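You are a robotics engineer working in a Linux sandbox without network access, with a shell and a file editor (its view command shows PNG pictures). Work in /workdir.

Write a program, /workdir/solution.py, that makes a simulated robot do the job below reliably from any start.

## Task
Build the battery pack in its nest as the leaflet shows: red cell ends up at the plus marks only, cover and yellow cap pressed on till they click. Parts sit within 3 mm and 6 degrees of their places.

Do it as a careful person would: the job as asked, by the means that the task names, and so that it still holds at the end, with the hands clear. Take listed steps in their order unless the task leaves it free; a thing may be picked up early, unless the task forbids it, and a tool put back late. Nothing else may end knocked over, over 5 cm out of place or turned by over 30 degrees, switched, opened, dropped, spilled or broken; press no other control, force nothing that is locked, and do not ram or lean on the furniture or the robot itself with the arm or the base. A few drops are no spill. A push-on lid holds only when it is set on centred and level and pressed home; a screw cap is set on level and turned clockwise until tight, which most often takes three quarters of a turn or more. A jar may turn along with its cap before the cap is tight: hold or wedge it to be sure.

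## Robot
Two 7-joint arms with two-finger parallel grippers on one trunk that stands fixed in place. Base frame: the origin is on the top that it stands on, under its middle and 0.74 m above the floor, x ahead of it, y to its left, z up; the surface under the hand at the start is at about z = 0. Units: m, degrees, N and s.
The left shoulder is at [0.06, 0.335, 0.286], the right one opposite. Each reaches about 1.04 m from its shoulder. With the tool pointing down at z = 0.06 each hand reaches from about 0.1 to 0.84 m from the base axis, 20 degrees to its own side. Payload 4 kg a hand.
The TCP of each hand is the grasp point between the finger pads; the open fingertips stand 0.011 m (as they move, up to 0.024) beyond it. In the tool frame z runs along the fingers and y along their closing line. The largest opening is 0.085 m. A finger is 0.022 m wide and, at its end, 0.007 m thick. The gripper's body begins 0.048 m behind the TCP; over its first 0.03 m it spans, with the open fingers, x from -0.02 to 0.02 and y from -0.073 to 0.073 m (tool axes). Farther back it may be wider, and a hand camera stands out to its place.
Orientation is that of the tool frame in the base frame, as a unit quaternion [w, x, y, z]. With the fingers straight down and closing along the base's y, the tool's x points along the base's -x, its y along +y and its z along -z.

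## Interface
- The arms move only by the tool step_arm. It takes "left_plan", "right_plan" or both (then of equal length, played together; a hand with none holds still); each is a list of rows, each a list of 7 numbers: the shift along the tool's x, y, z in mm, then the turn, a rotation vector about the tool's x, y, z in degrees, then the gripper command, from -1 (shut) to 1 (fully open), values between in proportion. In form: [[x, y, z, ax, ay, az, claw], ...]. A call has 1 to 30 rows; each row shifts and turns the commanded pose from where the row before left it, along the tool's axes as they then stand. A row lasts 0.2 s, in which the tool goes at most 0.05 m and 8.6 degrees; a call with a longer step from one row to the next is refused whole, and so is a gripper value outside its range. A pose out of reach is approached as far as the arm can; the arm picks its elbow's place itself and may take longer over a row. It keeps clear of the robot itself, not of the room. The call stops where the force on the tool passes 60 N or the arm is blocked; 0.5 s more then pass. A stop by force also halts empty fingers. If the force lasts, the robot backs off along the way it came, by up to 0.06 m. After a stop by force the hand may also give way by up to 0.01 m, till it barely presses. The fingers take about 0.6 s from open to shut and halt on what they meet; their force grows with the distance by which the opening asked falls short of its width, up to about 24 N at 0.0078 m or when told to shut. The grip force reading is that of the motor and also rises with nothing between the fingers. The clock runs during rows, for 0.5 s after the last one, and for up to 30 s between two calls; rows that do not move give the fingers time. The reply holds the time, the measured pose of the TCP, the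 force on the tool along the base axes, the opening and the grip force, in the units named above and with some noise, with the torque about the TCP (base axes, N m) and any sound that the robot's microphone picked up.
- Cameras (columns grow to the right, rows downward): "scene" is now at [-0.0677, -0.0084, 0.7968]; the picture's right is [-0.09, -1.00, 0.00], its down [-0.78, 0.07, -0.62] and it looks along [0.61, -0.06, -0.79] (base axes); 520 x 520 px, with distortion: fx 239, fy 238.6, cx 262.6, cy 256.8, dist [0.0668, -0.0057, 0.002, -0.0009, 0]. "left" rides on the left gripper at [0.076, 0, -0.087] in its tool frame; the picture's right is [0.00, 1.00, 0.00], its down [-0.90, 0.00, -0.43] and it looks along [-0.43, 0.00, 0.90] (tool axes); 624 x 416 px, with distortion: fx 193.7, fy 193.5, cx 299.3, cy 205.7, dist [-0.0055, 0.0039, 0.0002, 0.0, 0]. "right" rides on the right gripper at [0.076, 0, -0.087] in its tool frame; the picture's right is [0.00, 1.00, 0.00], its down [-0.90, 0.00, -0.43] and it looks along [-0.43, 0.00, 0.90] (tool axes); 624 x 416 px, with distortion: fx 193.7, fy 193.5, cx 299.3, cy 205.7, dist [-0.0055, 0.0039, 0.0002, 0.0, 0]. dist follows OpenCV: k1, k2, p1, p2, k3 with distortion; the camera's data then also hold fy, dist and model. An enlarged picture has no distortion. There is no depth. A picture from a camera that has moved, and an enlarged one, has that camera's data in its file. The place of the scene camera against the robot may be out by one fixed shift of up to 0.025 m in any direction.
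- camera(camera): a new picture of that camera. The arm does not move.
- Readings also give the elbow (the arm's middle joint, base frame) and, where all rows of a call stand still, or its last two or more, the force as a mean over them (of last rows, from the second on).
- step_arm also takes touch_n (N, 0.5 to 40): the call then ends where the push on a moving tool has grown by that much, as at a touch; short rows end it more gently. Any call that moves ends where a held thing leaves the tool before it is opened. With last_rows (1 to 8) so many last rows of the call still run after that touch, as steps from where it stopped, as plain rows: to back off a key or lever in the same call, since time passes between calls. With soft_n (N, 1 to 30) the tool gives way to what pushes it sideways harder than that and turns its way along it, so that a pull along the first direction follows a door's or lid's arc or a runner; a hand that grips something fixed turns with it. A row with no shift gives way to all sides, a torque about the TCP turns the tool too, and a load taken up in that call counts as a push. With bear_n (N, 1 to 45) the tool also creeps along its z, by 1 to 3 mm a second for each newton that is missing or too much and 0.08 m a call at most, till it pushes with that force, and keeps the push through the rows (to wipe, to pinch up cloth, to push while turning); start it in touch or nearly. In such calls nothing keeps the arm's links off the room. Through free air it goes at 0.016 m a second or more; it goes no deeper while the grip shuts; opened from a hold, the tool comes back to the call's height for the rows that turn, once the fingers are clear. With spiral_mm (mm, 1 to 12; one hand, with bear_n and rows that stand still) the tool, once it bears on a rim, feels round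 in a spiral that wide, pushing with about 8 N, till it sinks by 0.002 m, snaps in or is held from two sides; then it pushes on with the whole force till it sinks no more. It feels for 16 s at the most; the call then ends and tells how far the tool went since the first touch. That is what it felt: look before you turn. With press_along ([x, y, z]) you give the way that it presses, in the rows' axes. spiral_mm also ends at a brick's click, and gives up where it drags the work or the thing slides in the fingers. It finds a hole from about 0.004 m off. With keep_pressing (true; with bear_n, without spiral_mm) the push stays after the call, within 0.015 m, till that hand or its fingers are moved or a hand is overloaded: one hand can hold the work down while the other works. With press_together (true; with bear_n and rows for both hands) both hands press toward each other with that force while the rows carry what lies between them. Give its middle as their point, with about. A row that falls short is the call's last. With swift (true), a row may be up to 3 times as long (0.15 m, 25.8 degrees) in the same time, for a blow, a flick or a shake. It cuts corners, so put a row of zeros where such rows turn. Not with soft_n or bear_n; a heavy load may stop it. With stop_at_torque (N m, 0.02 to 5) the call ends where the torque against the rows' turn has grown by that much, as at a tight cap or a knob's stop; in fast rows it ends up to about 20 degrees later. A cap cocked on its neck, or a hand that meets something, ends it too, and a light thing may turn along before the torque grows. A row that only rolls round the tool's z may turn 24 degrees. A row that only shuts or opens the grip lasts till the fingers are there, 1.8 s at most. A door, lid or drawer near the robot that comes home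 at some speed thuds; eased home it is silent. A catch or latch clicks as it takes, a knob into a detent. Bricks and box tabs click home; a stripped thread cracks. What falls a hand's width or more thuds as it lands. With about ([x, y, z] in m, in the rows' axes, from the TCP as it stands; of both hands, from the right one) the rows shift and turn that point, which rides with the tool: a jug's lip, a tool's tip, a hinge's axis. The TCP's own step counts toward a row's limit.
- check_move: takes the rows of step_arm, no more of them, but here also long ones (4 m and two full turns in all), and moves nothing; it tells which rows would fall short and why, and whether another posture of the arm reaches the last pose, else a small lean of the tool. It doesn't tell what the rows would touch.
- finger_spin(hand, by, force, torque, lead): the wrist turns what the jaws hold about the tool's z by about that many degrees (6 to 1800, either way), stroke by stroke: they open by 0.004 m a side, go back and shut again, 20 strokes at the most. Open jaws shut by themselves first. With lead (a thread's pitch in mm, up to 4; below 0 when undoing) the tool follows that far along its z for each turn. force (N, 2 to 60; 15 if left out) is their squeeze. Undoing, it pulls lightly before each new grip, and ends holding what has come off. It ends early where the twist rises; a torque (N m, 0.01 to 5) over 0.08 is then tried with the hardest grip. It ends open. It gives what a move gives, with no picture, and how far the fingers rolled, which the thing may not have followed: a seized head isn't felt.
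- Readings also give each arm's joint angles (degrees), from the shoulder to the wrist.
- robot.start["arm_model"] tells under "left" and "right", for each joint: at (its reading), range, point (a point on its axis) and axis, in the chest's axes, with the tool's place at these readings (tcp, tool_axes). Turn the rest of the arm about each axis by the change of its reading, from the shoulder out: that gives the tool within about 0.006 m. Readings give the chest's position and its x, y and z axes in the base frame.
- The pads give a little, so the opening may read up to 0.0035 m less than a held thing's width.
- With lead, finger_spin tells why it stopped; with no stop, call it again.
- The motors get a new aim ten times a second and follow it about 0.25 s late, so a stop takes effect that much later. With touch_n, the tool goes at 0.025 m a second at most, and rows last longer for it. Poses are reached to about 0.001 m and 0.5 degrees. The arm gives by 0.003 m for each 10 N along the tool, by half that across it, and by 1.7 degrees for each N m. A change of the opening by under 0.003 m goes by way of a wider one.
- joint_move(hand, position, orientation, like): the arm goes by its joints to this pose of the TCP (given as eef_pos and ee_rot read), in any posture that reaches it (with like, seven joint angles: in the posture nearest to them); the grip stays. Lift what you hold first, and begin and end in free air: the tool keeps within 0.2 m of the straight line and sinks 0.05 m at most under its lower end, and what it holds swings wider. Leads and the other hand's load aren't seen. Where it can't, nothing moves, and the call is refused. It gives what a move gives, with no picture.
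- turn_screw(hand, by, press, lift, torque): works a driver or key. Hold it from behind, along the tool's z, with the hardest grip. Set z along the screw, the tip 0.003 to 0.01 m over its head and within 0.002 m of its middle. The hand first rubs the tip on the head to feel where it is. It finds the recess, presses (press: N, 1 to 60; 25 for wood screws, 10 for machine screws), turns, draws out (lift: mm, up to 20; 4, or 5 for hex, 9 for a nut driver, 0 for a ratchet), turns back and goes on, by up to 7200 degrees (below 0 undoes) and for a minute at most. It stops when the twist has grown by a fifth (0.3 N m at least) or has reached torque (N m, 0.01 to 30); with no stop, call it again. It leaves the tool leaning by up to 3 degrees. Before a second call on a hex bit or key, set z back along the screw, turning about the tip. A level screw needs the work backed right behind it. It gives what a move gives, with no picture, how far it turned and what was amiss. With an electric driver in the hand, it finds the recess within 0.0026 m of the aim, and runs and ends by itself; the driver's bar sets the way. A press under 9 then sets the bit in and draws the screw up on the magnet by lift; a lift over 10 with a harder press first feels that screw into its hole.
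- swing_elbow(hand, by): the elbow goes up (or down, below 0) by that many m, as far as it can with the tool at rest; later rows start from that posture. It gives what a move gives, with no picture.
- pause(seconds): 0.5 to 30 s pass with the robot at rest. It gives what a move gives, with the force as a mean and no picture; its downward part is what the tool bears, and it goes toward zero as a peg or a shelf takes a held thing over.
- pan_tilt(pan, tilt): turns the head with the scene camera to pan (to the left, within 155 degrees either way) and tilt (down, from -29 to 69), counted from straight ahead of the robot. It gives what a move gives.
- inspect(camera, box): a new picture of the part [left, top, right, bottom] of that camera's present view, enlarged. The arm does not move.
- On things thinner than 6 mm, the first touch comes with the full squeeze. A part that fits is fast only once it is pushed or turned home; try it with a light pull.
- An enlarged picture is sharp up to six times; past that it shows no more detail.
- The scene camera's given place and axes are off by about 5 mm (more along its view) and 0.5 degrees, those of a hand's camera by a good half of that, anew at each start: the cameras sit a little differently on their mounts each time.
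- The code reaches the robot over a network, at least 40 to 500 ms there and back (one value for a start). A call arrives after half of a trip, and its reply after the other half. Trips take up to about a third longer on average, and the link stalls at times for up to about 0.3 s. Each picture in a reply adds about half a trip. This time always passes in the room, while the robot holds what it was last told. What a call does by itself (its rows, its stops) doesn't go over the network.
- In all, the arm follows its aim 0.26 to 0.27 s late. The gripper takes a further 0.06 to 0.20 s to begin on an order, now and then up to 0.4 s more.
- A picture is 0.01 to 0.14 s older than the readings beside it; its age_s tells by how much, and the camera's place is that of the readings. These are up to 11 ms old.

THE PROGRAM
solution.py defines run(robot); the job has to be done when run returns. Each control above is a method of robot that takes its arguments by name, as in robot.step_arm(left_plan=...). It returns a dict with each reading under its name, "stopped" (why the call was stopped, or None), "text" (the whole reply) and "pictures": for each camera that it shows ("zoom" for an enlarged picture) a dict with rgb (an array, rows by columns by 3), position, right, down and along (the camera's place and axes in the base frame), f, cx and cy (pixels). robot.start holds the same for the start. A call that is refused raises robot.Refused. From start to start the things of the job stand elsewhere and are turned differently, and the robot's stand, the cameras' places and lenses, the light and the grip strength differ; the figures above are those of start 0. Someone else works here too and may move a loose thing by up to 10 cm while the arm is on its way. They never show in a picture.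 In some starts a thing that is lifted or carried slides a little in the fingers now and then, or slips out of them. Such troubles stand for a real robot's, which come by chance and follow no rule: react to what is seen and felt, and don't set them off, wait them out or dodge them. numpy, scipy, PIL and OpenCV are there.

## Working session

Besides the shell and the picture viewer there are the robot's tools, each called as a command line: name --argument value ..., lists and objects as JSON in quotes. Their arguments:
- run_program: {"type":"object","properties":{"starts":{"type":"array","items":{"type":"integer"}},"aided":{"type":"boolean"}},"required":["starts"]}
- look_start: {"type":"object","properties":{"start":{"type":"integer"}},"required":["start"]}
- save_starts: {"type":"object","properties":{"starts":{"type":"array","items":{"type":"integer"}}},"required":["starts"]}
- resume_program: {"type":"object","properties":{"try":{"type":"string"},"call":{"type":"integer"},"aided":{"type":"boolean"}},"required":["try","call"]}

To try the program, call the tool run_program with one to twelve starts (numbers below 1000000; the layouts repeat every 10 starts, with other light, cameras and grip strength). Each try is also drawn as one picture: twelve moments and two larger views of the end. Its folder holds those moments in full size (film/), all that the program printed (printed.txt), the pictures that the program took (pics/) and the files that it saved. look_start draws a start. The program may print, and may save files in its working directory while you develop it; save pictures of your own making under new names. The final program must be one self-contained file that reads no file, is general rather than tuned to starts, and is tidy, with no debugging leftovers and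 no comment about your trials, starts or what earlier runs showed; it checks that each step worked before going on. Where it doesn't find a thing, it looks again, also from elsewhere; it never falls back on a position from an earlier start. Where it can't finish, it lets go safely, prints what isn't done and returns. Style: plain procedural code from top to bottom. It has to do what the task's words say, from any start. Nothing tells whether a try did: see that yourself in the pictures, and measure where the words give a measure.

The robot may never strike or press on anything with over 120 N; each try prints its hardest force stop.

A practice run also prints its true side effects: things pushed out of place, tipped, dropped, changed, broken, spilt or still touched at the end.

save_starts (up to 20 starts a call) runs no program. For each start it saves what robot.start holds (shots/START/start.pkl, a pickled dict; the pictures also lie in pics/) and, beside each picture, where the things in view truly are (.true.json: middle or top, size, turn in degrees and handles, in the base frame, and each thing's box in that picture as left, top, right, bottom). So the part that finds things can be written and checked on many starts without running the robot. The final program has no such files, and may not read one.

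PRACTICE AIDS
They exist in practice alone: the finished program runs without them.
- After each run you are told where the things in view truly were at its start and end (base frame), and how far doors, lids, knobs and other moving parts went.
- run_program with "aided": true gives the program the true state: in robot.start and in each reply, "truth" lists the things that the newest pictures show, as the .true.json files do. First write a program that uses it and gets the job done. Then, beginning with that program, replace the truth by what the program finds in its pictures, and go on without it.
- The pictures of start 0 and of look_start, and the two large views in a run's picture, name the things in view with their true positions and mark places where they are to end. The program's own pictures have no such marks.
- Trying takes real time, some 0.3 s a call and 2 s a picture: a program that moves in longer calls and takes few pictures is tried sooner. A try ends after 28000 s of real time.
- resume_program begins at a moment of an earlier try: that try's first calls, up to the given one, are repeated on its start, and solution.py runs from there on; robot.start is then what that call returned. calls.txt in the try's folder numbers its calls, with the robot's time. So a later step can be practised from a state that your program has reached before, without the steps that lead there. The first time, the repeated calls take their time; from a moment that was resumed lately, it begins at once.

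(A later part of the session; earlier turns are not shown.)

```bash
cd /workdir; cat src/main.py | head -520
```

```text
# ---------------------------------------------------------------- looking

def mounted(view, correction):
    """The view with its camera put where the correction of the mount says."""
    axes = view['given axes']
    return dict(view, eye=view['tool'][0] + axes @ (lens[view['hand']]['place'] + correction[:3]),
                axes=axes @ Rotation.from_rotvec(correction[3:], degrees=True).as_matrix())


def look(robot, hand, points=None):
    """An enlarged picture from a hand's camera that holds these points, or else a wide one."""
    p, R = tcp(hand)
    camera = lens[hand]
    width, height = camera['size']
    if points is None:
        middle, half = camera['centre'] + [0, -0.42 * camera['f']], 0.64 * camera['f']
    else:
        axes = R @ camera['axes']
        pixels = project(dict(camera, eye=p + axes @ camera['place'], axes=axes), points).clip(0, camera['size'])
        middle = (pixels.min(axis=0) + pixels.max(axis=0)) / 2
        half = max(np.ptp(pixels[:, 0]) / 3, np.ptp(pixels[:, 1]) / 2, 35)
    half = np.array([1.5, 1]) * min(half, height / 2, width / 3)
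    middle = np.clip(middle, half, camera['size'] - half)
    picture = robot.inspect(camera=hand, box=[int(round(v)) for v in (*(middle - half), *(middle + half))])['pictures']['zoom']
    view = {'hand': hand, 'tool': (p, R), 'given axes': np.array([picture[k] for k in ('right', 'down', 'along')]).T,
            'f': picture['f'], 'centre': np.array([picture['cx'], picture['cy']]),
            'image': balanced(picture['rgb'], hand), 'colours': {}}
    return mark_fingers(mounted(view, mount[hand]), opening(hand))


def make_room(robot, hand, y):
    """Take the other hand well away from the nest and from the place where this one will work."""
    other = HANDS[hand == 'left']
    aside = max(SIDE[other] * pack['nest'][0][1] + 400, SIDE[other] * y + 320)
    if SIDE[other] * aim[other][0][1] < aside - 30 or aim[other][0][2] < 280:
        travel(robot, other, np.array([400.0, SIDE[other] * aside, 300.0]), upright(180), 300)


def nearer_hand(y):
    return 'left' if y > 0 else 'right'


def look_from(robot, hand, place, yaw=180, points=None):
    make_room(robot, hand, place[1])
    travel(robot, hand, np.array(place, float), upright(yaw), place[2], 85, slack=60)
    return look(robot, hand, points)


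def survey(robot, again=False):
    """Wide pictures of the whole table; asked again, it takes them from other places."""
    x, ys, z = (450, (70, 300, 530), 280) if again else (420, (190, 440), 330)
    return [look_from(robot, hand, [x, y * SIDE[hand], z]) for hand in HANDS for y in ys]


def map_table(views):
    """Note the bare places on the table with the room around each, and the stand of the leaflet."""
    grid = np.moveaxis(np.mgrid[200:700:4, -700:700:4, 0:1], 0, -1)[:, :, 0].astype(float)
    white, blue = (np.max([read_off(colour(view, name) * ~view['covered'], project(view, grid), 0) for view in views], axis=0) > 0.5
                   for name in ('white', 'blue'))
    places = np.dstack([grid[..., :2], 4 * ndimage.distance_transform_edt(blue)])[::11, ::11].reshape(-1, 3)
    bench['spare'] = places[(places[:, 2] > 40) & (places[:, 0] > 380)]
    low, high = grid[blue].min(axis=0), grid[blue].max(axis=0)
    bench['table'] = (low + high) / 2, (high - low)[:2] / 2 - [0, 60]
    labels = ndimage.label(white)[0]
    sheet = grid[labels == np.bincount(labels[:15].ravel(), white[:15].ravel()).argmax()]
    right, left = (sheet[(sheet @ [1, side / 2, 0]).argmax()] for side in (-1, 1))
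    ahead = np.cross(left - right, UP) / np.linalg.norm(left - right)
    bench['leaflet'] = np.array([corner - back * ahead + z * UP for corner in (left, right)
                                for back, z in ((0, 0), (140, 270), (190, 270), (190, 0))])


def middle_of(kind, pose):
    return placed(pivot(kind, pose)[0], pose)


def lowest(kind, pose):
    return min(placed(points, pose)[:, 2].min() for _, points in MODELS[kind]['edges'])


def others_like(name):
    """The middles of the other things that could be taken for this one."""
    family = kinds[name].split()[-1]
    return [middle_of(kinds[other], pose) for other, pose in {**where, **built}.items()
            if other != name and kinds[other].endswith(family)]


def patches_of(view, name, ruled_out=()):
    """Where the picture has the thing's main colour; it counts for less where something else is known to be."""
    hue, trust = MODELS[kinds[name]]['colour'], np.ones(view['covered'].shape, np.float32)
    twins = [placed(MODELS[kinds[other]]['edges'][0][1], pose) for other, pose in {**where, **built}.items()
             if other != name and MODELS[kinds[other]]['colour'] == hue]
    for value, solids in ((0.75, obstacles(name)), (0.3, twins), (0, [bench['leaflet'], *ruled_out])):
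        for solid in solids:
            cv2.fillConvexPoly(trust, cv2.convexHull(project(view, solid).astype(np.int32)), value)
    return colour(view, hue) * trust * ~view['covered']


def pose_in(views, name, guess):
    """The thing's whole pose, with height and tilt, from close pictures of several sides, and how well it fits."""
    kind = kinds[name]
    if kind.endswith('cell'):
        views = [dict(view, solids=view['solids'] + [faces(corners) for corners in obstacles(name)]) for view in views]

    def refined(pose):
        about = pivot(kind, pose)
        pose, share = fit(views, kind, sweep(views, kind, pose, [3] * 6, about), [3] * 6, about)
        share *= all(np.linalg.norm((middle_of(kind, pose) - other) * [1, 1, 0.3]) > 10 for other in others_like(name))
        return share ** 2 * (0.3 + right_way_up(views, kind, pose)), pose, share

    starts = []
    for pose, _ in hunt(views, [patches_of(view, name) for view in views], kind, middle_of(kind, guess), 70):
        if len(starts) < 3 and all(apart(kind, flip, start) > 5 for start in starts for flip in flips(kind, pose)):
            starts.append(pose)
    starts.append(sweep(views, kind, guess, (9, 9, 10, 10, 10, 8), pivot(kind, guess)))
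    starts += [propped(views, kind, starts[0], R) for R in MODELS[kind].get('props', ())]
    results = [refined(guess)] + [refined(flip) for start in starts for flip in flips(kind, start)]
    results += [refined(flip) for flip in flips(kind, max(results, key=lambda result: result[2])[1])]
    _, pose, share = max(results, key=lambda result: result[0])
    if share and tilt_of(pose[1]) < (15 if kind == 'spring' else 3):
        x, y, z = middle_of(kind, pose) - pivot(kind, pose)[0]
        return fit(views, kind, level(x, y, max(z, 0), yaw_of(pose[1])), (3, 3, 0, 0, 0, 3))
    if tilt_of(pose[1]) > 30 and not MODELS[kind]['period']:
        pose = shifted(pose, [0, 0, 0, 0, 0, np.degrees(np.arctan2(pose[1][2, 1], pose[1][2, 0]))])
    return pose, share


def measure(robot, name, guess):
    """Look at the thing from four sides. Returns its pose and how well that fits."""
    kind = kinds[name]
    x, y, _ = middle_of(kind, guess)
    hand = nearer_hand(y)
    place = np.array([max(x, 310), y, max(surround(kind, guess)[:, 2].max() + 60, sky() + 30)])
    yaw, twist = heading(hand, (place, DOWN))
    points = np.vstack([surround(kind, guess) + 30 * axis for axis in AXES])
    return pose_in([look_from(robot, hand, place, yaw - twist + swing, points) for swing in (-130, -43, 43, 130)], name, guess)


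def guesses(robot, name):
    """Poses at which the thing may be: around its last place, over the whole table, and once more as seen from elsewhere."""
    kind, (x, y, _), ruled_out = kinds[name], where[name][0], []
    for stage, (tries, least) in enumerate(((1, 0.5), (3, 0.25), (2, 0.15))):
        views = survey(robot, stage > 1) if stage else [look_from(robot, nearer_hand(y), [max(x - 70, 330), y, 230])]
        for _ in range(tries):
            finds = hunt(views, [patches_of(view, name, ruled_out) for view in views], kind, *bench['table'])
            if not finds or finds[0][1] < least:
                break
            yield finds[0][0]
            ruled_out.append(surround(kind, finds[0][0], 4))


def find_again(robot, name, hints):
    """Measure the thing at the hints and then at other likely poses, till it is found."""
    kind = kinds[name]
    for guess in chain(hints, guesses(robot, name)):
        for _ in range(2):
            pose, share = measure(robot, name, guess)
            if share < 0.8 * GOOD_FIT.get(kind, 0.6):
                break
            if np.hypot(*(middle_of(kind, pose) - middle_of(kind, guess))[:2]) < 45:
                where[name] = pose
                return
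            guess = pose
    raise Trouble('the %s is not to be found' % name)


def calibrate(robot, nest):
    """Fit the nest's pose and the mounts of both hand cameras to pictures of the nest's marks."""
    shots = []
    for hand in HANDS:
        make_room(robot, hand, nest[0][1])
        for swing, back, aside, height in ((0, 60, 90, 190), (90, 10, 0, 105), (0, 20, -70, 105), (-90, 40, 0, 105)):
            R = upright(180 + swing * SIDE[hand])
            travel(robot, hand, nest[0] + [0, aside * SIDE[hand], height] - back * R[:, 0], R, height, 85)
            view = look(robot, hand, surround('nest', nest, -5))
            pose, _ = search(view, 'nest', 0, nest[0], 12)
            if pose is not None:
                pose, share = fit([view], 'nest', sweep([view], 'nest', pose, (4, 4, 4, 0, 0, 2)), (5, 5, 4, 0.5, 0.5, 3))
                edges = edges_near(view, 'nest', pose, 0.8)
                if share > 0.5:
                    shots.append((view, edges[edges[:, 7] > 0]))
        if sum(view['hand'] == hand for view, _ in shots) < 3:
            raise Trouble("the nest's marks could not be measured")
    spread = np.tile([4, 4, 4, 0.4, 0.4, 0.4], 2)

    def errors(x):
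        pose = level(x[0], x[1], 0, x[2])
        corrections = dict(zip(HANDS, x[3:].reshape(2, 6)))
        return np.concatenate([misfit(mounted(view, corrections[view['hand']]), pose, edges) for view, edges in shots]
                              + [0.5 * x[3:] / spread])

    x = least_squares(errors, np.r_[nest[0][:2], yaw_of(nest[1]), np.zeros(12)]).x
    x = least_squares(errors, x, loss='soft_l1', f_scale=0.2).x
    mount.update(zip(HANDS, x[3:].reshape(2, 6)))
    return level(x[0], x[1], 0, x[2])


# ---------------------------------------------------------------- gripping

# Ways to hold each kind, the best first: the axis along which the fingers close, the width there,
# the grip's place along the part's length and the height of the fingertips over its foot.
GRIPS = {
    'shell': [('y', width, x, z) for width, z in ((55.8, 13), (50, 20.3)) for x in (0, 14, -14, 28, -28)],
    'plus cell': [('x', 18, 0, 50)],
    'minus cell': [('x', 18, 0, 52)],
    'frame': [('y', 50, x, z) for z in (4, 10) for x in (0, 14, -14, 28, -28)],
    'narrow plate': [('x', 2, 0, 6)],
    'wide plate': [('x', 2, 0, 6)],
    'board': [('y', 32, -26, z) for z in (7, 13)],
    'spring': [('y', 10.4, 4, 3.5)],
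    'button': [('y', 26, 0, 6)],
    'cover': [('y', 56, x, z) for z in (42, 56) for x in (0, 15, -15)],
    'cap': [(axis, width, 0, z) for z in (3, 7) for axis, width in (('y', 44.6), ('x', 28.6))],
}


TIPS_BACK = 70      # a thin thing that leans by less than this falls on its foot
PRESS_AT = {'cover': (10, 0, 70), 'cap': (0, 0, 12.3)}      # where a part that clicks is pressed
GOOD_FIT = {'shell': 0.4, 'frame': 0.4, 'spring': 0.35, 'cover': 0.45}


def obstacles(but):
    """The corners of the nest, of the rack and of the parts."""
    return bench['fixed'] + [surround(kinds[name], pose) for name, pose in {**where, **built}.items() if name != but]


def walls_around(name, table):
    """The planes that bound all else, solid by solid, with the table's top at this height."""
    solids = [faces(np.vstack([corners, corners * [1, 1, 0]])) for corners in obstacles(name) + [bench['leaflet']]]
    return np.array([np.resize(planes, (20, 4)) for planes in solids + [[0, 0, 1, -table]]])


def gap(points, pose, walls):
    """The least gap between these points of a body at this pose and the walls."""
    return (walls[..., :3] @ placed(points, pose).T + walls[..., 3:]).max(axis=1).min()


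def gripper(width):
    """Points on the fingers, the camera and the wrist, in the tool's axes."""
    half, tip = width / 2, tip_length(width)
    profile = [(11, half, 0), (11, half + 8, 0), (13, half + 14, 9), (13, half + 16, 33), (18, half + 32, 43),
               (20, half + 34, 60), (20, 0, 60), (20, max(half + 34, 60), 80), (38, 72, 100), (38, 20, 100)]
    profile += [(45, 45, h) for h in range(130, 380, 40)]
    return np.array([(a * x, b * y, tip - h) for x, y, h in profile for a in (-1, -0.5, 0, 0.5, 1) for b in (-1, 1)]
                    + [(x, y, z) for x in (50, 75, 100) for y in (-25, 0, 25) for z in (-72, -110)], float)


def bulk(kind):
    """Points that fill the thing."""
    return np.mgrid[-0.5:0.5:4j, -0.5:0.5:4j, 0:1:4j].reshape(3, -1).T * MODELS[kind]['size']


def alike(kind, pose, like):
    """The poses in which the thing looks the same as in this one; those of a round thing line up with like."""
    period = MODELS[kind]['period']
    first = 0 if period else yaw_of(like[1]) - yaw_of(pose[1])
    return [shifted(pose, [0, 0, 0, 0, 0, first + angle]) for angle in range(0, 360, period or 45)]


def ways_to_set(kind, pose, goal):
    """Each way to take a thing that stands upright, or nearly, and set it at the goal, with its cost."""
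    ends = [goal] if kind == 'spring' else alike(kind, goal, goal)[::1 if MODELS[kind]['period'] else 4]
    pairs = [(start, end, angle_between(start[1], end[1]) / 30 * bool(MODELS[kind]['period']))
             for start, end in product(alike(kind, pose, goal), ends)]
    for rank, (axis, width, x, z) in enumerate(GRIPS[kind]):
        for yaw, lean, hand in product((0, 180) if axis == 'y' else (90, 270), (0, 15, -15, 30, -30), HANDS):
            R = upright(yaw) @ turn('y', lean)
            tips = np.array([x, 0, z + 11 * abs(R[2, 0])]) + (11 * R[:, 2] * [1, 1, 0] if width > 20 else 0)
            grip = tips - tip_length(width) * R[:, 2], R
            for start, end, spin in pairs:
                cost = rank + 0.5 * abs(lean) + spin + strain(hand, joined(end, grip))
                yield cost, dict(hand=hand, pose=start, grip=grip, width=width, end=end, rest=None, turns=0)


def turns_left(kind, top):
    """How many times a thing that has this axis up must still be set down on another side."""
    return {1: 0, 0: 1 + (abs(np.cross(top, UP)) @ MODELS[kind]['size'] > 79), -1: 2}[top[2]]


def ways_to_turn(kind, pose):
    """Each way to take a toppled thing and set it down on another side, or on the same one elsewhere, with its cost."""
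    size, is_round = np.array(MODELS[kind]['size']), not MODELS[kind]['period']
    up = AXES[(AXES @ pose[1][2]).argmax()]
    for ahead, lean, sign, hand in product(AXES[AXES @ up == 0], (0, 35, 45, 55), (1, -1), HANDS):
        closing, top = sign * np.cross(up, ahead), ahead if lean else up
        width, height, length = abs(closing) @ size, abs(up) @ size, abs(ahead) @ size
        if width > 79 or (is_round and lean and ahead[1]):
            continue
        cos, sin = np.cos(np.radians(lean)), np.sin(np.radians(lean))
        along, rest = -cos * up - sin * ahead, np.array([np.cross(closing, top), closing, top])
        reach = max(length - 20, min(2 + 11 * cos, length - 7.5)) - length / 2
        for shift in [reach] if lean else [0] if length < 40 else [0, 0.3 * length, -0.3 * length]:
            tips = UP * size[2] / 2 + up * (max(height - 20, min(2, height / 2 - 6) + 11 * sin) - height / 2) + ahead * shift
            grip = tips - tip_length(width) * along, np.c_[np.cross(closing, along), closing, along]
            p, R = joined(pose, grip)
            grip[0][:] += pose[1][2] * max(0, 1.2 + below_tcp(R, width + 6) - p[2])
            turns = turns_left(kind, top)
            yield 60 * turns + abs(shift) / 4 * (not lean), dict(hand=hand, pose=pose, grip=grip, width=width, rest=rest, turns=turns)


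def ways_to_tip(kind, pose):
    """Each way to take a thin thing that lies on its back or its side, by two edges or by its upper rim, and tip it so far
    that it falls on its foot, or else set it down elsewhere as it is, with its cost."""
    size, sheet = np.array(MODELS[kind]['size']), MODELS[kind]['edges'][0][1]
    floor = max(0, lowest(kind, pose))
    for hinge, sign, hand in product(AXES[AXES[:, 2] == 0], (1, -1), HANDS):
        ahead, rim = np.cross(pose[1][2], hinge), np.cross(hinge, UP)
        if np.linalg.norm(ahead) < 0.8:
            continue
        ahead /= np.linalg.norm(ahead)
        up, rim, half = np.cross(hinge, ahead), np.copysign(1, rim @ pose[1][2]) * rim, abs(rim) @ size / 2
        grips = [(hinge, abs(hinge) @ size, lean, rim * max(0, half - 25), depth) for lean in (0, 15, 30, 45, 55) for depth in (10, 4)]
        grips += [(UP, sheet[:, 2].max(), np.degrees(np.arctan2(rim @ ahead, rim @ up)), rim * half, 10)] * int(half > 20)
        for closing, width, lean, spot, depth in grips:
            along = -np.cos(np.radians(lean)) * up - np.sin(np.radians(lean)) * ahead
            axes = np.c_[np.cross(sign * closing, along), sign * closing, along]
            tips = sheet.mean(axis=0) + spot + depth * along
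            lift = max(0, floor + 2 + below_tcp(pose[1] @ axes, width + 10) - placed(tips - tip_length(width) * along, pose)[2])
            if width > 79 or abs(lean) > 60 or lift > depth:
                continue
            grip = tips - (tip_length(width) + lift / np.cos(np.radians(lean))) * along, axes
            for swing in (0, lean + 35, lean + 45, lean + 52):
                rest = turn('y', -swing) @ np.array([ahead, hinge, up])
                if not swing or tilt_of(rest) < min(TIPS_BACK, 7 * half):
                    cost = (tilt_of(rest) / 2 if swing else 90) + 10 - depth + lift + 20 * (closing is UP)
                    yield cost, dict(hand=hand, pose=pose, grip=grip, width=width, rest=rest, turns=int(not swing))


def ways_to_right(kind, pose):
    return (ways_to_tip if kind.endswith(('plate', 'board')) else ways_to_turn)(kind, pose)


def rated_grips(ways, failed=()):
    """The ways to take the thing, each with two openings of the fingers and with the cost of reaching it."""
    for cost, plan in ways:
        hand, tool = plan['hand'], joined(plan['pose'], plan['grip'])
        again = sum('held' not in old and old['hand'] == hand and np.linalg.norm(old['tool'][0] - tool[0]) < 8
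                    and angle_between(old['tool'][1], tool[1]) < 12 for old in failed)
        cost += strain(hand, tool) + 18 * (hand != nearer_hand(plan['pose'][0][1])) + 40 * again
        for play in (10, 6):
            yield cost + 10 - play, dict(plan, tool=tool, open=min(plan['width'] + play, 85))


def crowding(plan, walls):
    """A cost that grows steeply where the open hand comes near something."""
    return 30 * max(0, 3 - gap(gripper(plan['open']), plan['tool'], walls))


def spare_place(name, plan, rest):
    """The best pose on the bare table for the thing in this grip, resting on the side that rest turns down, from which
    it can be taken on. Returns it with its cost."""
    kind, hand, options = kinds[name], plan['hand'], []
    need, turns = max(MODELS[kind]['size']) / 2 + 45, plan['turns']
    for yaw in range(0, 360, 45):
        R = turn('z', yaw) @ rest
        foot = np.r_[middle_of(kind, (0, R))[:2], lowest(kind, (0, R))]
        for x, y, room in bench['spare']:
            end = [x, y, 0] - foot, R
            way = np.linalg.norm(end[0] - [where[name][0], pack['nest'][0]], axis=1).sum() + 4 * max(0, -SIDE[hand] * y)
            options.append((strain(hand, joined(end, plan['grip'])) + max(0, need - room) + way / 25, end))
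    points = placed(gripper(plan['width'] + 6), plan['grip'])
    things, walls = walls_around(name, -100), walls_around(name, -1)

    def extra(end):
        cost = 3 * max(0, 30 - gap(np.vstack([bulk(kind), points]), end, things))
        if turns:
            onward = cheapest(rated_grips(ways_to_right(kind, end)), lambda plan: crowding(plan, walls), 40)[1]
            cost += np.clip(onward - 60 * turns + 30, 0, 300)
        return cost

    return cheapest(options, extra, 24 if turns else None)


def cheapest(options, extra, count=None):
    """The option with the least cost, once its extra cost is added, and that cost. So many are weighed at the most."""
    best, least = None, 1e5
    for cost, option in sorted(options, key=lambda option: option[0])[:count]:
        if cost < least:
            cost += extra(option)
            best, least = (option, cost) if cost < least else (best, least)
    return best, least


def plan_grip(name, goal, failed):
    """The best way to take the thing, unlike the ways that have failed."""
    kind, pose, walls = kinds[name], where[name], walls_around(name, -1)
    if tilt_of(pose[1]) < 45:
        return cheapest(rated_grips(ways_to_set(kind, pose, goal), failed), lambda plan: crowding(plan, walls))[0]

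    def onward(plan):
        fingers = placed(placed(gripper(plan['open']), plan['grip']), (0, plan['rest']))[:, 2].min()
        plan['end'], cost = spare_place(name, plan, plan['rest'])
        drop = 1 + lowest(kind, (0, plan['rest'])) - fingers
        return cost + 2 * max(0, drop) + 30 * max(0, drop - 6)

    options = rated_grips(ways_to_right(kind, pose), failed)
    return cheapest([(cost + crowding(plan, walls), plan) for cost, plan in options], onward, 24)[0]


def sky():
    """The height that clears all on the table."""
    return np.vstack(obstacles(None))[:, 2].max() + 14


def below_tcp(R, width):
    """How far the lowest corner of the fingertips lies under the TCP."""
    return -tip_length(width) * R[2, 2] + 11 * abs(R[2, 0]) + (width / 2 + 7) * abs(R[2, 1])


def over(tool, height):
    """The place at this height from which the fingers come down with the thing midway between them."""
    p, R = tool
    slant = UP - R[:, 1] * R[2, 1]
    return p + slant * (height - p[2]) / slant[2]


def approach(robot, name, goal, failed, plan):
    """Bring a hand over the thing and measure it from there. Fills in the plan for taking it."""
    kind, close, measured = kinds[name], False, False
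    for _ in range(8):
        plan.update(plan_grip(name, goal, failed) or {})
        if not plan:
            raise Trouble('the %s lies so that it cannot be taken' % name)
        hand, pose, (p, R) = plan['hand'], plan['pose'], plan['tool']
        tips = below_tcp(R, plan['open'])
        low = surround(kind, pose)[:, 2].max() + 22 + tips
        hover = over((p, R), low)
        if not close and gap(gripper(plan['open']), (hover, R), walls_around(name, -100)) < 25:
            hover[2] = max(low, sky() + tips)
        make_room(robot, hand, p[1])
        travel(robot, hand, hover, R, hover[2] if close else sky() + tips + 10, plan['open'])
        view = look(robot, hand, surround(kind, pose, 14))
        if tilt_of(pose[1]) < 1:
            found, sure = locate(view, kind, pose[0][2], pose[0], 28, others_like(name))
        else:
            about = pivot(kind, pose)
            found, sure = fit([view], kind, sweep([view], kind, pose, (7, 7, 0, 0, 0, 7), about), (3, 3, 0.5, 1, 1, 3), about)
        if sure < 0.25 or (not measured and (failed or sure < 0.5)):
            find_again(robot, name, [found] * int(sure > 0.25))
            close, measured = False, True
            continue
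        where[name] = found = min(alike(kind, found, pose), key=lambda other: angle_between(other[1], pose[1]))
        shift, spin = np.linalg.norm(found[0] - pose[0]), angle_between(found[1], pose[1])
        if shift < 6 and spin < 6 and hover[2] < low + 18:
            plan.update(pose=found, tool=joined(found, plan['grip']))
            return
        close = shift < 6 and spin < 6
    raise Trouble('the %s does not stay in view' % name)


def grasp(robot, name, plan):
    """Close the fingers on the thing and note in the plan how it sits in them."""
    hand, kind, (p, R) = plan['hand'], kinds[name], plan['tool']
    above = over((p, R), aim[hand][0][2] - 17)
    if not (move(robot, hand, [(above, R)], touch_n=6) or settle(robot, hand, above, R, 1.3)):
        move(robot, hand, [(p + (aim[hand][0] - above) * [0.5, 0.5, 0], R)], step=4, touch_n=4)
    if np.linalg.norm(tcp(hand)[0] - p) > 7:
        raise Trouble('the fingers met something beside the %s' % name)
    seen, meant = joined(inverse(tcp(hand)), plan['pose']), inverse(plan['grip'])
    width = set_jaws(robot, hand, 0)
    slack = min(2.5, plan['width'] / 2) if plan['rest'] is None else 0.35 * plan['width']
    if not plan['width'] - slack < width < plan['width'] + 2:
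        raise Trouble('the fingers did not close on the %s' % name)
    plan.update(held=(np.array([seen[0][0], meant[0][1], seen[0][2]]), meant[1]), holds=width, learnt=None)
    if not kind.endswith('cell'):
        pose = joined(tcp(hand), plan['held'])
        plan['learnt'] = learn(look(robot, hand, surround(kind, pose, 10)), kind, pose)


def holding(plan):
    return 'holds' in plan and abs(opening(plan['hand']) - plan['holds']) < min(2.5, plan['holds'] / 2)


def slide(view, kind, pose, width, learnt):
    """The pose of a held thing, which may have slid down between the pads and swung about them."""
    p, R = view['tool']
    ahead = np.cross(R[:, 1], -UP) / np.linalg.norm(np.cross(R[:, 1], -UP))
    pads = joined(inverse(pose), (p + (tip_length(width) - 7) * R[:, 2], np.c_[ahead, R[:, 1], np.cross(ahead, R[:, 1])]))
    freedom = np.array([0.02, 0.3, 3, 0.3, 0.03 * max(MODELS[kind]['size']), 0.3])
    found, share = fit([view], kind, pose, freedom, pads, learnt)
    for limits, gain in (((0, 0, 16, 0, 8, 0), 0.05), ((12, 0, 25, 0, 60, 0), 0.15)):
        if share + gain < 0.85:
            freedom[0] = max(freedom[0], limits[0] / 4)
            other, better = fit([view], kind, sweep([view], kind, pose, limits, pads, learnt), freedom, pads, learnt)
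            if better > share + gain:
                found, share = other, better
    return found, share


def check_hold(robot, name, plan):
    """See how the thing sits in the fingers now, and correct the plan if it has slid. Returns whether it has."""
    if not holding(plan):
        raise Trouble('the %s has left the fingers' % name)
    kind, tool = kinds[name], tcp(plan['hand'])
    pose = joined(tool, plan['held'])
    found, share = slide(look(robot, plan['hand'], surround(kind, pose, 10)), kind, pose, plan['holds'], plan['learnt'])
    plan['last'] = joined(inverse(tool), found), share, plan['held']
    if share < 0.3:
        raise Trouble('the %s hangs askew in the fingers' % name)
    slid = apart(kind, found, pose) > 1.3
    if slid:
        plan['held'] = joined(inverse(tool), found)
    return slid


def carry(robot, name, plan, end, more=0):
    """Lift the held thing and take it over the end pose, no higher than it takes to clear all even if it slides."""
    hand, (p, R) = plan['hand'], joined(end, inverse(plan['held']))
    make_room(robot, hand, p[1])
    if rise(robot, hand, 24) or not holding(plan):
        raise Trouble('the %s could not be lifted' % name)
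    load = placed(bulk(kinds[name]), plan['held'])
    margin = more + np.clip(tip_length(plan['holds']) - load[:, 2].min() + 6, 18, 32)
    points, walls = np.vstack([gripper(plan['holds']), load]), walls_around(name, 8)
    way = [(at * [1, 1, 0], at_R) for at, at_R in [aim[hand]] + course(hand, aim[hand], (np.r_[p[:2], aim[hand][0][2]], R))]
    for tool in way:
        while gap(points, tool, walls) < margin:
            tool[0][2] += 3
    heights = ndimage.maximum_filter1d([at[2] for at, _ in way], 3)
```

```bash
cd /workdir; sed -n 520,760p src/main.py; cat src/dev.py src/inject.py; cat mk.sh mki.sh sl2.sh
```

```text
    heights = ndimage.maximum_filter1d([at[2] for at, _ in way], 3)
    stopped = move(robot, hand, [(np.r_[at[:2], z], at_R) for (at, at_R), z in zip(way, heights)])
    if stopped or np.hypot(*(tcp(hand)[0] - p)[:2]) > 10:
        raise Trouble(stopped or 'the %s hand fell short of its goal' % hand)


# ---------------------------------------------------------------- setting in

NUDGES = [(0, 0), (0, 0), (1, 0), (-1, 0), (0, 1), (0, -1), (1, 1), (-1, -1), (1, -1), (-1, 1), (2, 0), (-2, 0), (0, 2), (0, -2)]


def insert(robot, name, plan, end, rim, push, fingers_above=0):
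    """Carry the held thing over the end pose and lower it till it is there, or as low as the fingers may go.
    rim is the height at which its foot can first meet something."""
    hand, nudges = plan['hand'], list(NUDGES)

    def tool_at(height, nudge=(0, 0)):
        return joined((np.r_[end[0][:2] + nudge, height], end[1]), inverse(plan['held']))

    def foot():
        return joined(tcp(hand), plan['held'])[0][2]

    carry(robot, name, plan, end)
    for _ in range(len(NUDGES) + 4):
        if check_hold(robot, name, plan):
            nudges = list(NUDGES)
        if not nudges:
            break
        nudge = 1.1 * np.array(nudges.pop(0))
        p, R = tool_at(rim + 1.5, nudge)
        way = [(np.r_[p[:2], max(aim[hand][0][2], p[2] + 3)], R), (p, R)]
        if not (move(robot, hand, way, step=4, touch_n=push) or settle(robot, hand, p, R, 0.4)):
            bias = (aim[hand][0] - p) * [0.5, 0.5, 0]
            deepest = fingers_above + below_tcp(R, plan['holds']) - tool_at(0)[0][2]
            p, R = tool_at(max(deepest, end[0][2] - 2.5), nudge)
            move(robot, hand, [(p + bias, R)], step=3, touch_n=push)
            if holding(plan) and foot() < max(deepest, end[0][2]) + 1.6:
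                return
        if not holding(plan):
            raise Trouble('the %s has left the fingers' % name)
        rise(robot, hand, max(rim + 10 - foot(), 5))
    raise Trouble('the %s does not go in' % name)


def clicked():
    heard = [word for word in ' '.join(sounds).replace(',', ' ').split() if word in ('snap', 'pop')]
    return heard[-1:] == ['snap']


def press(robot, hand, limit):
    """Push on in small steps until something clicks, or with this force at the most."""
    p, R = aim[hand]
    for depth in np.arange(1.2, 18, 1.2):
        if clicked() or force(hand)[2] > limit or move(robot, hand, [(p - depth * UP, R)], rest=3):
            break
    move(robot, hand, [(tcp(hand)[0], R)])


def let_go(robot, plan, height):
    """Open the fingers a little and take them straight up."""
    hand = plan['hand']
    plan.pop('holds', None)
    if jaws[hand] == 0:
        set_jaws(robot, hand, min(max(plan['width'], opening(hand)) + 6, 85))
    rise(robot, hand, height + below_tcp(aim[hand][1], opening(hand)) - aim[hand][0][2])


def press_home(robot, hand, spot):
    """Press on this spot with the tips of the shut fingers till it clicks."""
    R = upright(heading(hand, aim[hand])[0])
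    travel(robot, hand, spot + (tip_length(0) + 18) * UP, R, 0, 0)
    move(robot, hand, [(spot + (tip_length(0) - 2) * UP, R)], step=2, touch_n=3)
    press(robot, hand, 27)
    rise(robot, hand, 30)
    set_jaws(robot, hand, 60)


def is_at(kind, pose, goal):
    """Whether the pose is the goal, as nearly as the pictures can tell."""
    spin = wrap(yaw_of(pose[1]) - yaw_of(goal[1]), MODELS[kind]['period']) if MODELS[kind]['period'] else 0
    return np.hypot(*(pose[0] - goal[0])[:2]) < 2.6 and abs(pose[0] - goal[0])[2] < 4 and abs(spin) < 4 and tilt_of(pose[1]) < 4


def check_place(robot, hand, name, goal):
    """See that the thing sits at its goal. If it does not, note where it is."""
    kind = kinds[name]
    pose, share = fit([look(robot, hand, surround(kind, goal, 10))], kind, goal, (3, 3, 0, 0, 0, 3))
    pack['after'] = pose, share
    if share < GOOD_FIT.get(kind, 0.6) or not is_at(kind, pose, goal):
        pose, share = measure(robot, name, goal)
        if share < 0.6 * GOOD_FIT.get(kind, 0.6) or not is_at(kind, pose, goal):
            where[name] = pose
            raise Trouble('the %s does not sit right' % name)


def set_down(robot, name, plan, end, push):
    """Lower the held thing from above this pose till it bears on the table, and note how it will come to rest."""
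    hand, (p, R) = plan['hand'], joined(end, inverse(plan['held']))
    deepest = max(p[2] - 25, below_tcp(R, plan['holds']) + 1)
    move(robot, hand, [(np.r_[p[:2], z], R) for z in (aim[hand][0][2], deepest)], step=3, touch_n=push)
    where[name] = end if tilt_of(end[1]) > TIPS_BACK else level(*end[0][:2], 0, yaw_of(end[1]))


def put_aside(robot, name, plan):
    """Set the thing down on the bare table if it is still held, the way up that it was."""
    up = AXES[(AXES @ joined(tcp(plan['hand']), plan['held'])[1][2]).argmax()]
    end, _ = spare_place(name, plan, RESTS[(RESTS[:, 2] @ up).argmax()])
    carry(robot, name, plan, end, max(MODELS[kinds[name]]['size']) / 2)
    set_down(robot, name, plan, end, 8)


def recover(robot, name, plan):
    """Free the hand after a step that did not work, and take it up."""
    try:
        if holding(plan):
            put_aside(robot, name, plan)
    except (Trouble, robot.Refused):
        if holding(plan):
            set_down(robot, name, plan, joined(tcp(plan['hand']), plan['held']), 4)
    let_go(robot, plan, sky() + 10)


def fit_in(robot, name, x, y, seat, rim, push, fingers_above=0):
    """Take the thing and set it in the pack with its foot at (x, y, seat) in the nest's axes."""
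    kind, failed = kinds[name], []
    goal = joined(pack['nest'], level(x, y, seat, 0))
    top = seat + MODELS[kind]['size'][2]
    for _ in range(10):
        plan = {}
        try:
            approach(robot, name, goal, failed, plan)
            grasp(robot, name, plan)
            if plan['rest'] is not None:
                carry(robot, name, plan, plan['end'])
                check_hold(robot, name, plan)
                set_down(robot, name, plan, plan['end'], 3)
                let_go(robot, plan, sky() + 10)
                continue
            del sounds[:]
            insert(robot, name, plan, plan['end'], rim, push, fingers_above)
            where[name] = goal
            if kind in PRESS_AT:
                press(robot, plan['hand'], 14)
            let_go(robot, plan, max(pack['top'], top) + 26)
            if kind in PRESS_AT and not clicked():
                press_home(robot, plan['hand'], placed(np.array(PRESS_AT[kind]), goal))
                if not clicked():
                    raise Trouble('the %s does not click' % name)
            check_place(robot, plan['hand'], name, plan['end'])
            built[name], pack['top'] = where.pop(name), max(pack['top'], top)
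            return
        except (Trouble, robot.Refused) as trouble:
            print('%s: %s' % (name, trouble))
            if not plan:
                break
            failed.append(plan)
            recover(robot, name, plan)
    raise Trouble('the %s could not be set in' % name)


# ---------------------------------------------------------------- the job

def nearest(kind):
    names = [name for name in where if kinds[name] == kind]
    if not names:
        raise Trouble('no %s is left' % kind)
    return min(names, key=lambda name: np.linalg.norm(where[name][0] - pack['nest'][0]))


def pick_out(robot, views, name, floor):
    """The pose of a thing that stands on this floor, from wide pictures; more are taken if these do not show it."""
    for again in (False, True):
        if again:
            views += survey(robot, True)
        pose, sure = max((locate(view, kinds[name], floor, np.array([420, view['eye'][1]]), 300, others_like(name))
                          for view in views), key=lambda find: find[1])
        if sure > 0.2 - 0.1 * again:
            return pose
    raise Trouble('the %s is not to be found' % name)


def take_stock(robot):
    """Find the nest and all parts."""
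    views = survey(robot)
    kinds['nest'] = 'nest'
    pack['nest'] = pick_out(robot, views, 'nest', 0)
    pack['nest'] = calibrate(robot, pack['nest'])
    views = [mounted(view, mount[view['hand']]) for view in views]
    map_table(views)
    for name in ('rack', 'cover', 'shell', 'frame', 'cap', 'board', 'wide plate', 'other wide plate', 'narrow plate', 'button'):
        kinds[name] = name.replace('other ', '')
        where[name] = pick_out(robot, views, name, TRAY_FLOOR if name.endswith(('plate', 'button')) else 0)
    row = [where[name][0] for name in ('wide plate', 'other wide plate')]
    gap_in_row = (where['button'][0] + min(row, key=lambda place: np.linalg.norm(place - where['button'][0]))) / 2
    where['spring'], kinds['spring'] = level(*gap_in_row, 0), 'spring'
    rack = where.pop('rack')
    bench['fixed'] = [placed(piece, pose) for pose, pieces in ((pack['nest'], NEST_PIECES), (rack, RACK_PIECES)) for piece in pieces]
    view = min(views, key=lambda view: abs(view['eye'][1] - rack[0][1]))
    for k, (x, y) in enumerate(RACK_HOLES):
        name, pose = 'cell %d' % (k + 1), joined(rack, level(x, y, 6, 0))
        redness = sample(colour(view, 'reddish'), project(view, placed(disc(11, 65, 65), pose)), 0).mean()
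        where[name], kinds[name] = pose, 'plus cell' if redness > 0.4 else 'minus cell'


def build(robot):
    take_stock(robot)
    fit_in(robot, 'shell', 0, 0, 8, 19, 8)
    for x in COLUMNS[::2]:
        for y in (12.5, -12.5):
            fit_in(robot, nearest('plus cell'), x, y, 11, 32.5, 6)
    for x in COLUMNS[1::2]:
        for y in (12.5, -12.5):
            fit_in(robot, nearest('minus cell'), x, y, 11, 32.5, 6, fingers_above=78)
    fit_in(robot, 'frame', 0, 0, 66, 77, 6)
    fit_in(robot, 'narrow plate', TABS[0], 0, 77.2, 82.5, 4)
    fit_in(robot, nearest('wide plate'), TABS[1], 0, 77.2, 82.5, 4)
    fit_in(robot, nearest('wide plate'), TABS[2], 0, 77.2, 82.5, 4)
    fit_in(robot, 'board', 0, 0, 81.6, 94, 4)
    fit_in(robot, 'spring', 43, 0, 83, 92, 3)
    fit_in(robot, 'button', 43, 0, 87, 96, 3)
    fit_in(robot, 'cover', 0, 0, 28.5, 106, 4)
    fit_in(robot, 'cap', -26, 0, 99, 106, 4)


def run(robot):
    note(robot.start)
    pack.update(nest=ORIGIN, top=19)
    for hand in HANDS:
        picture, (p, R) = robot.start['pictures'][hand], tcp(hand)
        axes = np.array([picture[k] for k in ('right', 'down', 'along')]).T
        lens[hand] = dict(place=(np.array(picture['position']) * 1000 - p) @ axes, axes=R.T @ axes, f=picture['f'],
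                          centre=np.array([picture['cx'], picture['cy']]), size=np.array(picture['rgb'].shape[1::-1]))
        aim[hand], mount[hand], jaws[hand] = (p, R), np.zeros(6), 85
    try:
        for hand in HANDS:
            go_home(robot, hand)
        build(robot)
    except (Trouble, robot.Refused) as trouble:
        print('Not finished:', trouble)
    for hand in HANDS:
        move(robot, hand, [(np.r_[aim[hand][0][:2], max(aim[hand][0][2], 260)], aim[hand][1])], width=85)


# ==== DEV
import pickle, time, traceback, warnings
warnings.simplefilter('ignore')
np.set_printoptions(suppress=True, precision=1, linewidth=200)
LOG = open('log.txt', 'w')
def log(*a): print(*a, file=LOG, flush=True)
def ps(p): return 'none' if p is None else '%s%s' % (p[0].round(1), Rotation.from_matrix(p[1]).as_euler('xyz', degrees=True).round(1))
D = dict(n=0, calls=0, truth=None)
def wrap_(name, after=None, before=None):
    f = globals()[name]
    def g(*a, **k):
        if before: before(*a, **k)
        r = f(*a, **k)
        if after: after(r, *a, **k)
        return r
    globals()[name] = g
def a_look(v, robot, hand, points=None):
    D['n'] += 1; v['n'] = D['n']
    d = {k: x for k, x in v.items() if k not in ('image', 'colours', 'covered', 'solids')}; d['jpg'] = cv2.imencode('.png', D['rgb'][..., ::-1])[1]; d['gain'] = gains.get(hand); d['truth'] = D['truth']
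    d['lens'] = dict(lens); d['pack'] = dict(pack); d['bench'] = dict(bench); d['w'] = opening(hand); d['state'] = dict(where), dict(built), dict(kinds)
    pickle.dump(d, open('v%03d.pkl' % D['n'], 'wb'))
wrap_('look', a_look)
wrap_('locate', lambda r, v, kind, floor, c, rad, avoid=(): (rad < 200 or r[1] > .2) and log('  locate v%d' % v['n'], kind, ps(r[0]), '%.2f' % r[1]))
wrap_('calibrate', lambda r, *a: log('calib', ps(r), mount))
wrap_('grasp', lambda r, robot, name, p: log('  picked', p['hand'], 'psi %.0f' % heading(p['hand'], tcp(p['hand']))[0], 'grip', p['grip'][0], 'held', p['held'][0], 'w %.1f' % p['holds'], 'f', now[p['hand'] + '_finger_force'], 'lean %.0f' % (180 - tilt_of(p['tool'][1])), '' if p['rest'] is None else 'rest %.0f' % tilt_of(p['rest'])))
def a_hold(r, robot, name, plan):
    h, share, old = plan['last']; hand = plan['hand']
    t = ''
    if D['truth']:
        c = joined(joined(tcp(hand), h), (UP * MODELS[kinds[name]]['size'][2] / 2, np.eye(3)))[0]
        T = D['truth']['things'] if isinstance(D['truth'], dict) else D['truth']
        if T:
            q = min(T, key=lambda q: np.linalg.norm(np.array(q['centre']) * 1000 - c)); t = 'truth-est %s tilt %s' % (np.array(q['centre']) * 1000 - c, q.get('tilt'))
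    log('  hold v%d' % D['n'], h[0] - old[0], Rotation.from_matrix(h[1] @ old[1].T).as_rotvec(degrees=True), '%.2f' % share, 'SLID' if r else '', t)
wrap_('check_hold', a_hold)
wrap_('insert', lambda r, robot, name, plan, end, *a: log('  inserted', ps(joined(inverse(end), joined(tcp(plan['hand']), plan['held'])))))
wrap_('check_place', lambda r, robot, hand, name, goal: log('  after v%d' % D['n'], ps(joined(inverse(goal), pack['after'][0])), '%.2f' % pack['after'][1]))
def near_truth(kind, pose):
    T = D['truth']; T = (T['things'] if isinstance(T, dict) else T) or []
    if not T: return ''
    c = middle_of(kind, pose); q = min(T, key=lambda q: np.linalg.norm(np.array(q['centre']) * 1000 - c))
    return 'truth %s %s tilt %s yaw %s' % (q['name'], np.array(q['centre']) * 1000 - c, q.get('tilt'), q.get('yaw'))
def a_measure(r, robot, name, pose):
    log('  RETRY measure v%d' % D['n'], name, ps(pose), '->', ps(r[0]), 'tilt %.0f share %.2f' % (tilt_of(r[0][1]), r[1]), near_truth(kinds[name], r[0]))
    pickle.dump((name, pose, r), open('m%03d.pkl' % D['n'], 'wb'))
wrap_('measure', a_measure)
wrap_('hunt', lambda r, views, p, kind, c, reach: np.ndim(reach) and log('  hunt v%d' % views[-1]['n'], kind, *((ps(r[0][0]), '%.2f' % r[0][1]) if r else ())))
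wrap_('set_down', lambda r, robot, name, plan, end, push: log('  RETRY set_down', ps(end), 'got', (joined(tcp(plan['hand']), plan['held'])[0] - end[0])))
wrap_('recover', None, lambda robot, name, plan: log('  RETRY', traceback.format_exc().strip().split('\n')[-1], 'call', D['calls'], *((tcp(plan['hand'])[0].round(), np.array(now[plan['hand'] + '_joint angles']).round()) if 'fell short of its' in traceback.format_exc().strip().split('\n')[-1] else ())))
wrap_('go_home', None, lambda robot, hand: D['calls'] > 2 and log('  RETRY go_home', hand, np.array(now[hand + '_joint angles']).round()))
wrap_('press_home', None, lambda *a: log('  RETRY press_home'))
wrap_('fit_in', None, lambda robot, name, *a, **k: log(name, 'call', D['calls'], 't', now['clock']))
run0 = run
def run(robot):
    t0 = time.time()
    def hook(name):
        f = getattr(robot, name)
        def g(**k):
            D['calls'] += 1
            if name == 'step_arm' and D.get('tamper'): D['tamper'](k)
            r = f(**k)
            if name == 'inspect': D['rgb'] = r['pictures']['zoom']['rgb']; D['truth'] = r.get('truth')
            extra = [l for l in r['text'].split('\n') if not l.startswith(('left', 'right', 'clock', 'chest', 'head ', 'truth', 'stops so far', 'hardest press')) and 'as much as was asked' not in l]
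            if extra and name != 'inspect': log('    >> call', D['calls'], r.get('clock'), *[l[:230] for l in extra])
            if r.get('stopped') and name == 'step_arm':
                h = 'left' if 'left_plan' in k else 'right'; log('    stop', D['calls'], np.array(r[h + '_eef_pos']) * 1000, r[h + '_wrist_force'], 'w', r[h + '_gripper_width'])
            return r
        setattr(robot, name, g)
    for n in ('step_arm', 'inspect', 'joint_move'): hook(n)
    D['final'] = 1
    try: run0(robot)
    except Exception: log(traceback.format_exc()); print(traceback.format_exc()[-400:])
    log('END', D['calls'], now['clock'], 'real %.0f' % (time.time() - t0))

# ==== INJECT
build0, carry0 = build, carry
DROPPED = set()
def carry(robot, name, plan, end, more=0):
    rng = D['rng']
    if name not in DROPPED and not more and rng.random() < D['p'] * (0.6 if 'cell' in name else 1):
        DROPPED.add(name); f = rng.uniform(0.15, 1.0); calls = [0]
        def tamper(k):
            calls[0] += 1
            if calls[0] == 2:
                rows = k[plan['hand'] + '_plan']; i = int(f * (len(rows) - 3))
                k[plan['hand'] + '_plan'] = [r[:6] + [min(1.0, (plan['holds'] + 6) / 42.6 - 1)] if j >= i else r for j, r in enumerate(rows)]
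                D['tamper'] = None; log('  INJECT drop', name, 'f %.2f' % f, 'row', i, len(rows))
        D['tamper'] = tamper
    return carry0(robot, name, plan, end, more)
def topple(robot, name):
    rng = D['rng']; plan = {}; kind = kinds[name]
    here = where[name]
    approach(robot, name, here, [], plan); grasp(robot, name, plan); hand = plan['hand']
    end, _ = spare_place(name, plan, np.eye(3)); carry0(robot, name, plan, end)
    p, R = aim[hand]; size = MODELS[kind]['size']
    opts = [(p + UP * (max(size) / 2 + 25), R @ turn(a, s)) for a in 'xy' for s in (65, -65, 88, -88)]
    W = walls_around(name, 0)
    opts = [o for o in opts if strain(hand, o) < 5 and gap(gripper(plan['holds']), o, W) > 10] or [(p, R)]
    o = opts[rng.integers(len(opts))]
    move(robot, hand, [(o[0], R), o]); set_jaws(robot, hand, min(85, plan['holds'] + 30)); move(robot, hand, [(o[0] + 70 * UP, o[1]), (o[0] + 70 * UP, R)])
    where[name] = end; log('  INJECT topple', name, ps(joined(inverse((p, R)), o)))
    return here
def build(robot):
    D['rng'] = rng = np.random.default_rng(int(robot.start['pictures']['scene']['rgb'].sum()) + SALT)
    D['p'] = 0
    if rng.random() < P_BUILD:
        D['p'] = P_DROP; log('MODE build'); return build0(robot)
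    log('MODE topple'); take_stock(robot); PRESS_AT.clear()
    for name in rng.permutation(NAMES)[:N_TOPPLE]:
        name = str(name); log('TOPPLE', name)
        try:
            here = topple(robot, name)
            if 'cell' in name: here = level(*max((q for q in bench['spare'] if 450 < q[0] < 580 and abs(q[1]) < 420), key=lambda q: min(q[2], *[np.linalg.norm(q[:2] - w[0][:2]) - 40 for w in where.values()]))[:2], 0, 0)
            g = joined(inverse(pack['nest']), here); top = pack['top']
            goal0 = level
            fit_in(robot, name, g[0][0], g[0][1], here[0][2], here[0][2] + 6, 4)
            where[name] = built.pop(name); pack['top'] = top; log('TOPPLE OK', name)
        except Trouble as t: log('TOPPLE FAILED', name, t)
cat src/motion.py src/vision.py src/main.py src/dev.py > solution.py; python -m py_compile solution.py
(cat src/motion.py src/vision.py src/main.py src/dev.py; echo "$1"; cat src/inject.py) > solution.py; python -m py_compile solution.py
sh sl.sh $1 "$2" 2000 230 | sed 's/ stops so far: [0-9]*//' | grep -v "^ hold.* 0\.[6-9][0-9] truth\|^ hold.* 1\.00 truth\|^ locate.* 0\.[6-9][0-9]$\|^ >> call [0-9]* [0-9.]*$\|heard: snap" | sed 's/RETRY //; s/-0\. /0 /g; s/\. / /g; s/\.\]/]/g' | head -${3:-50}
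```

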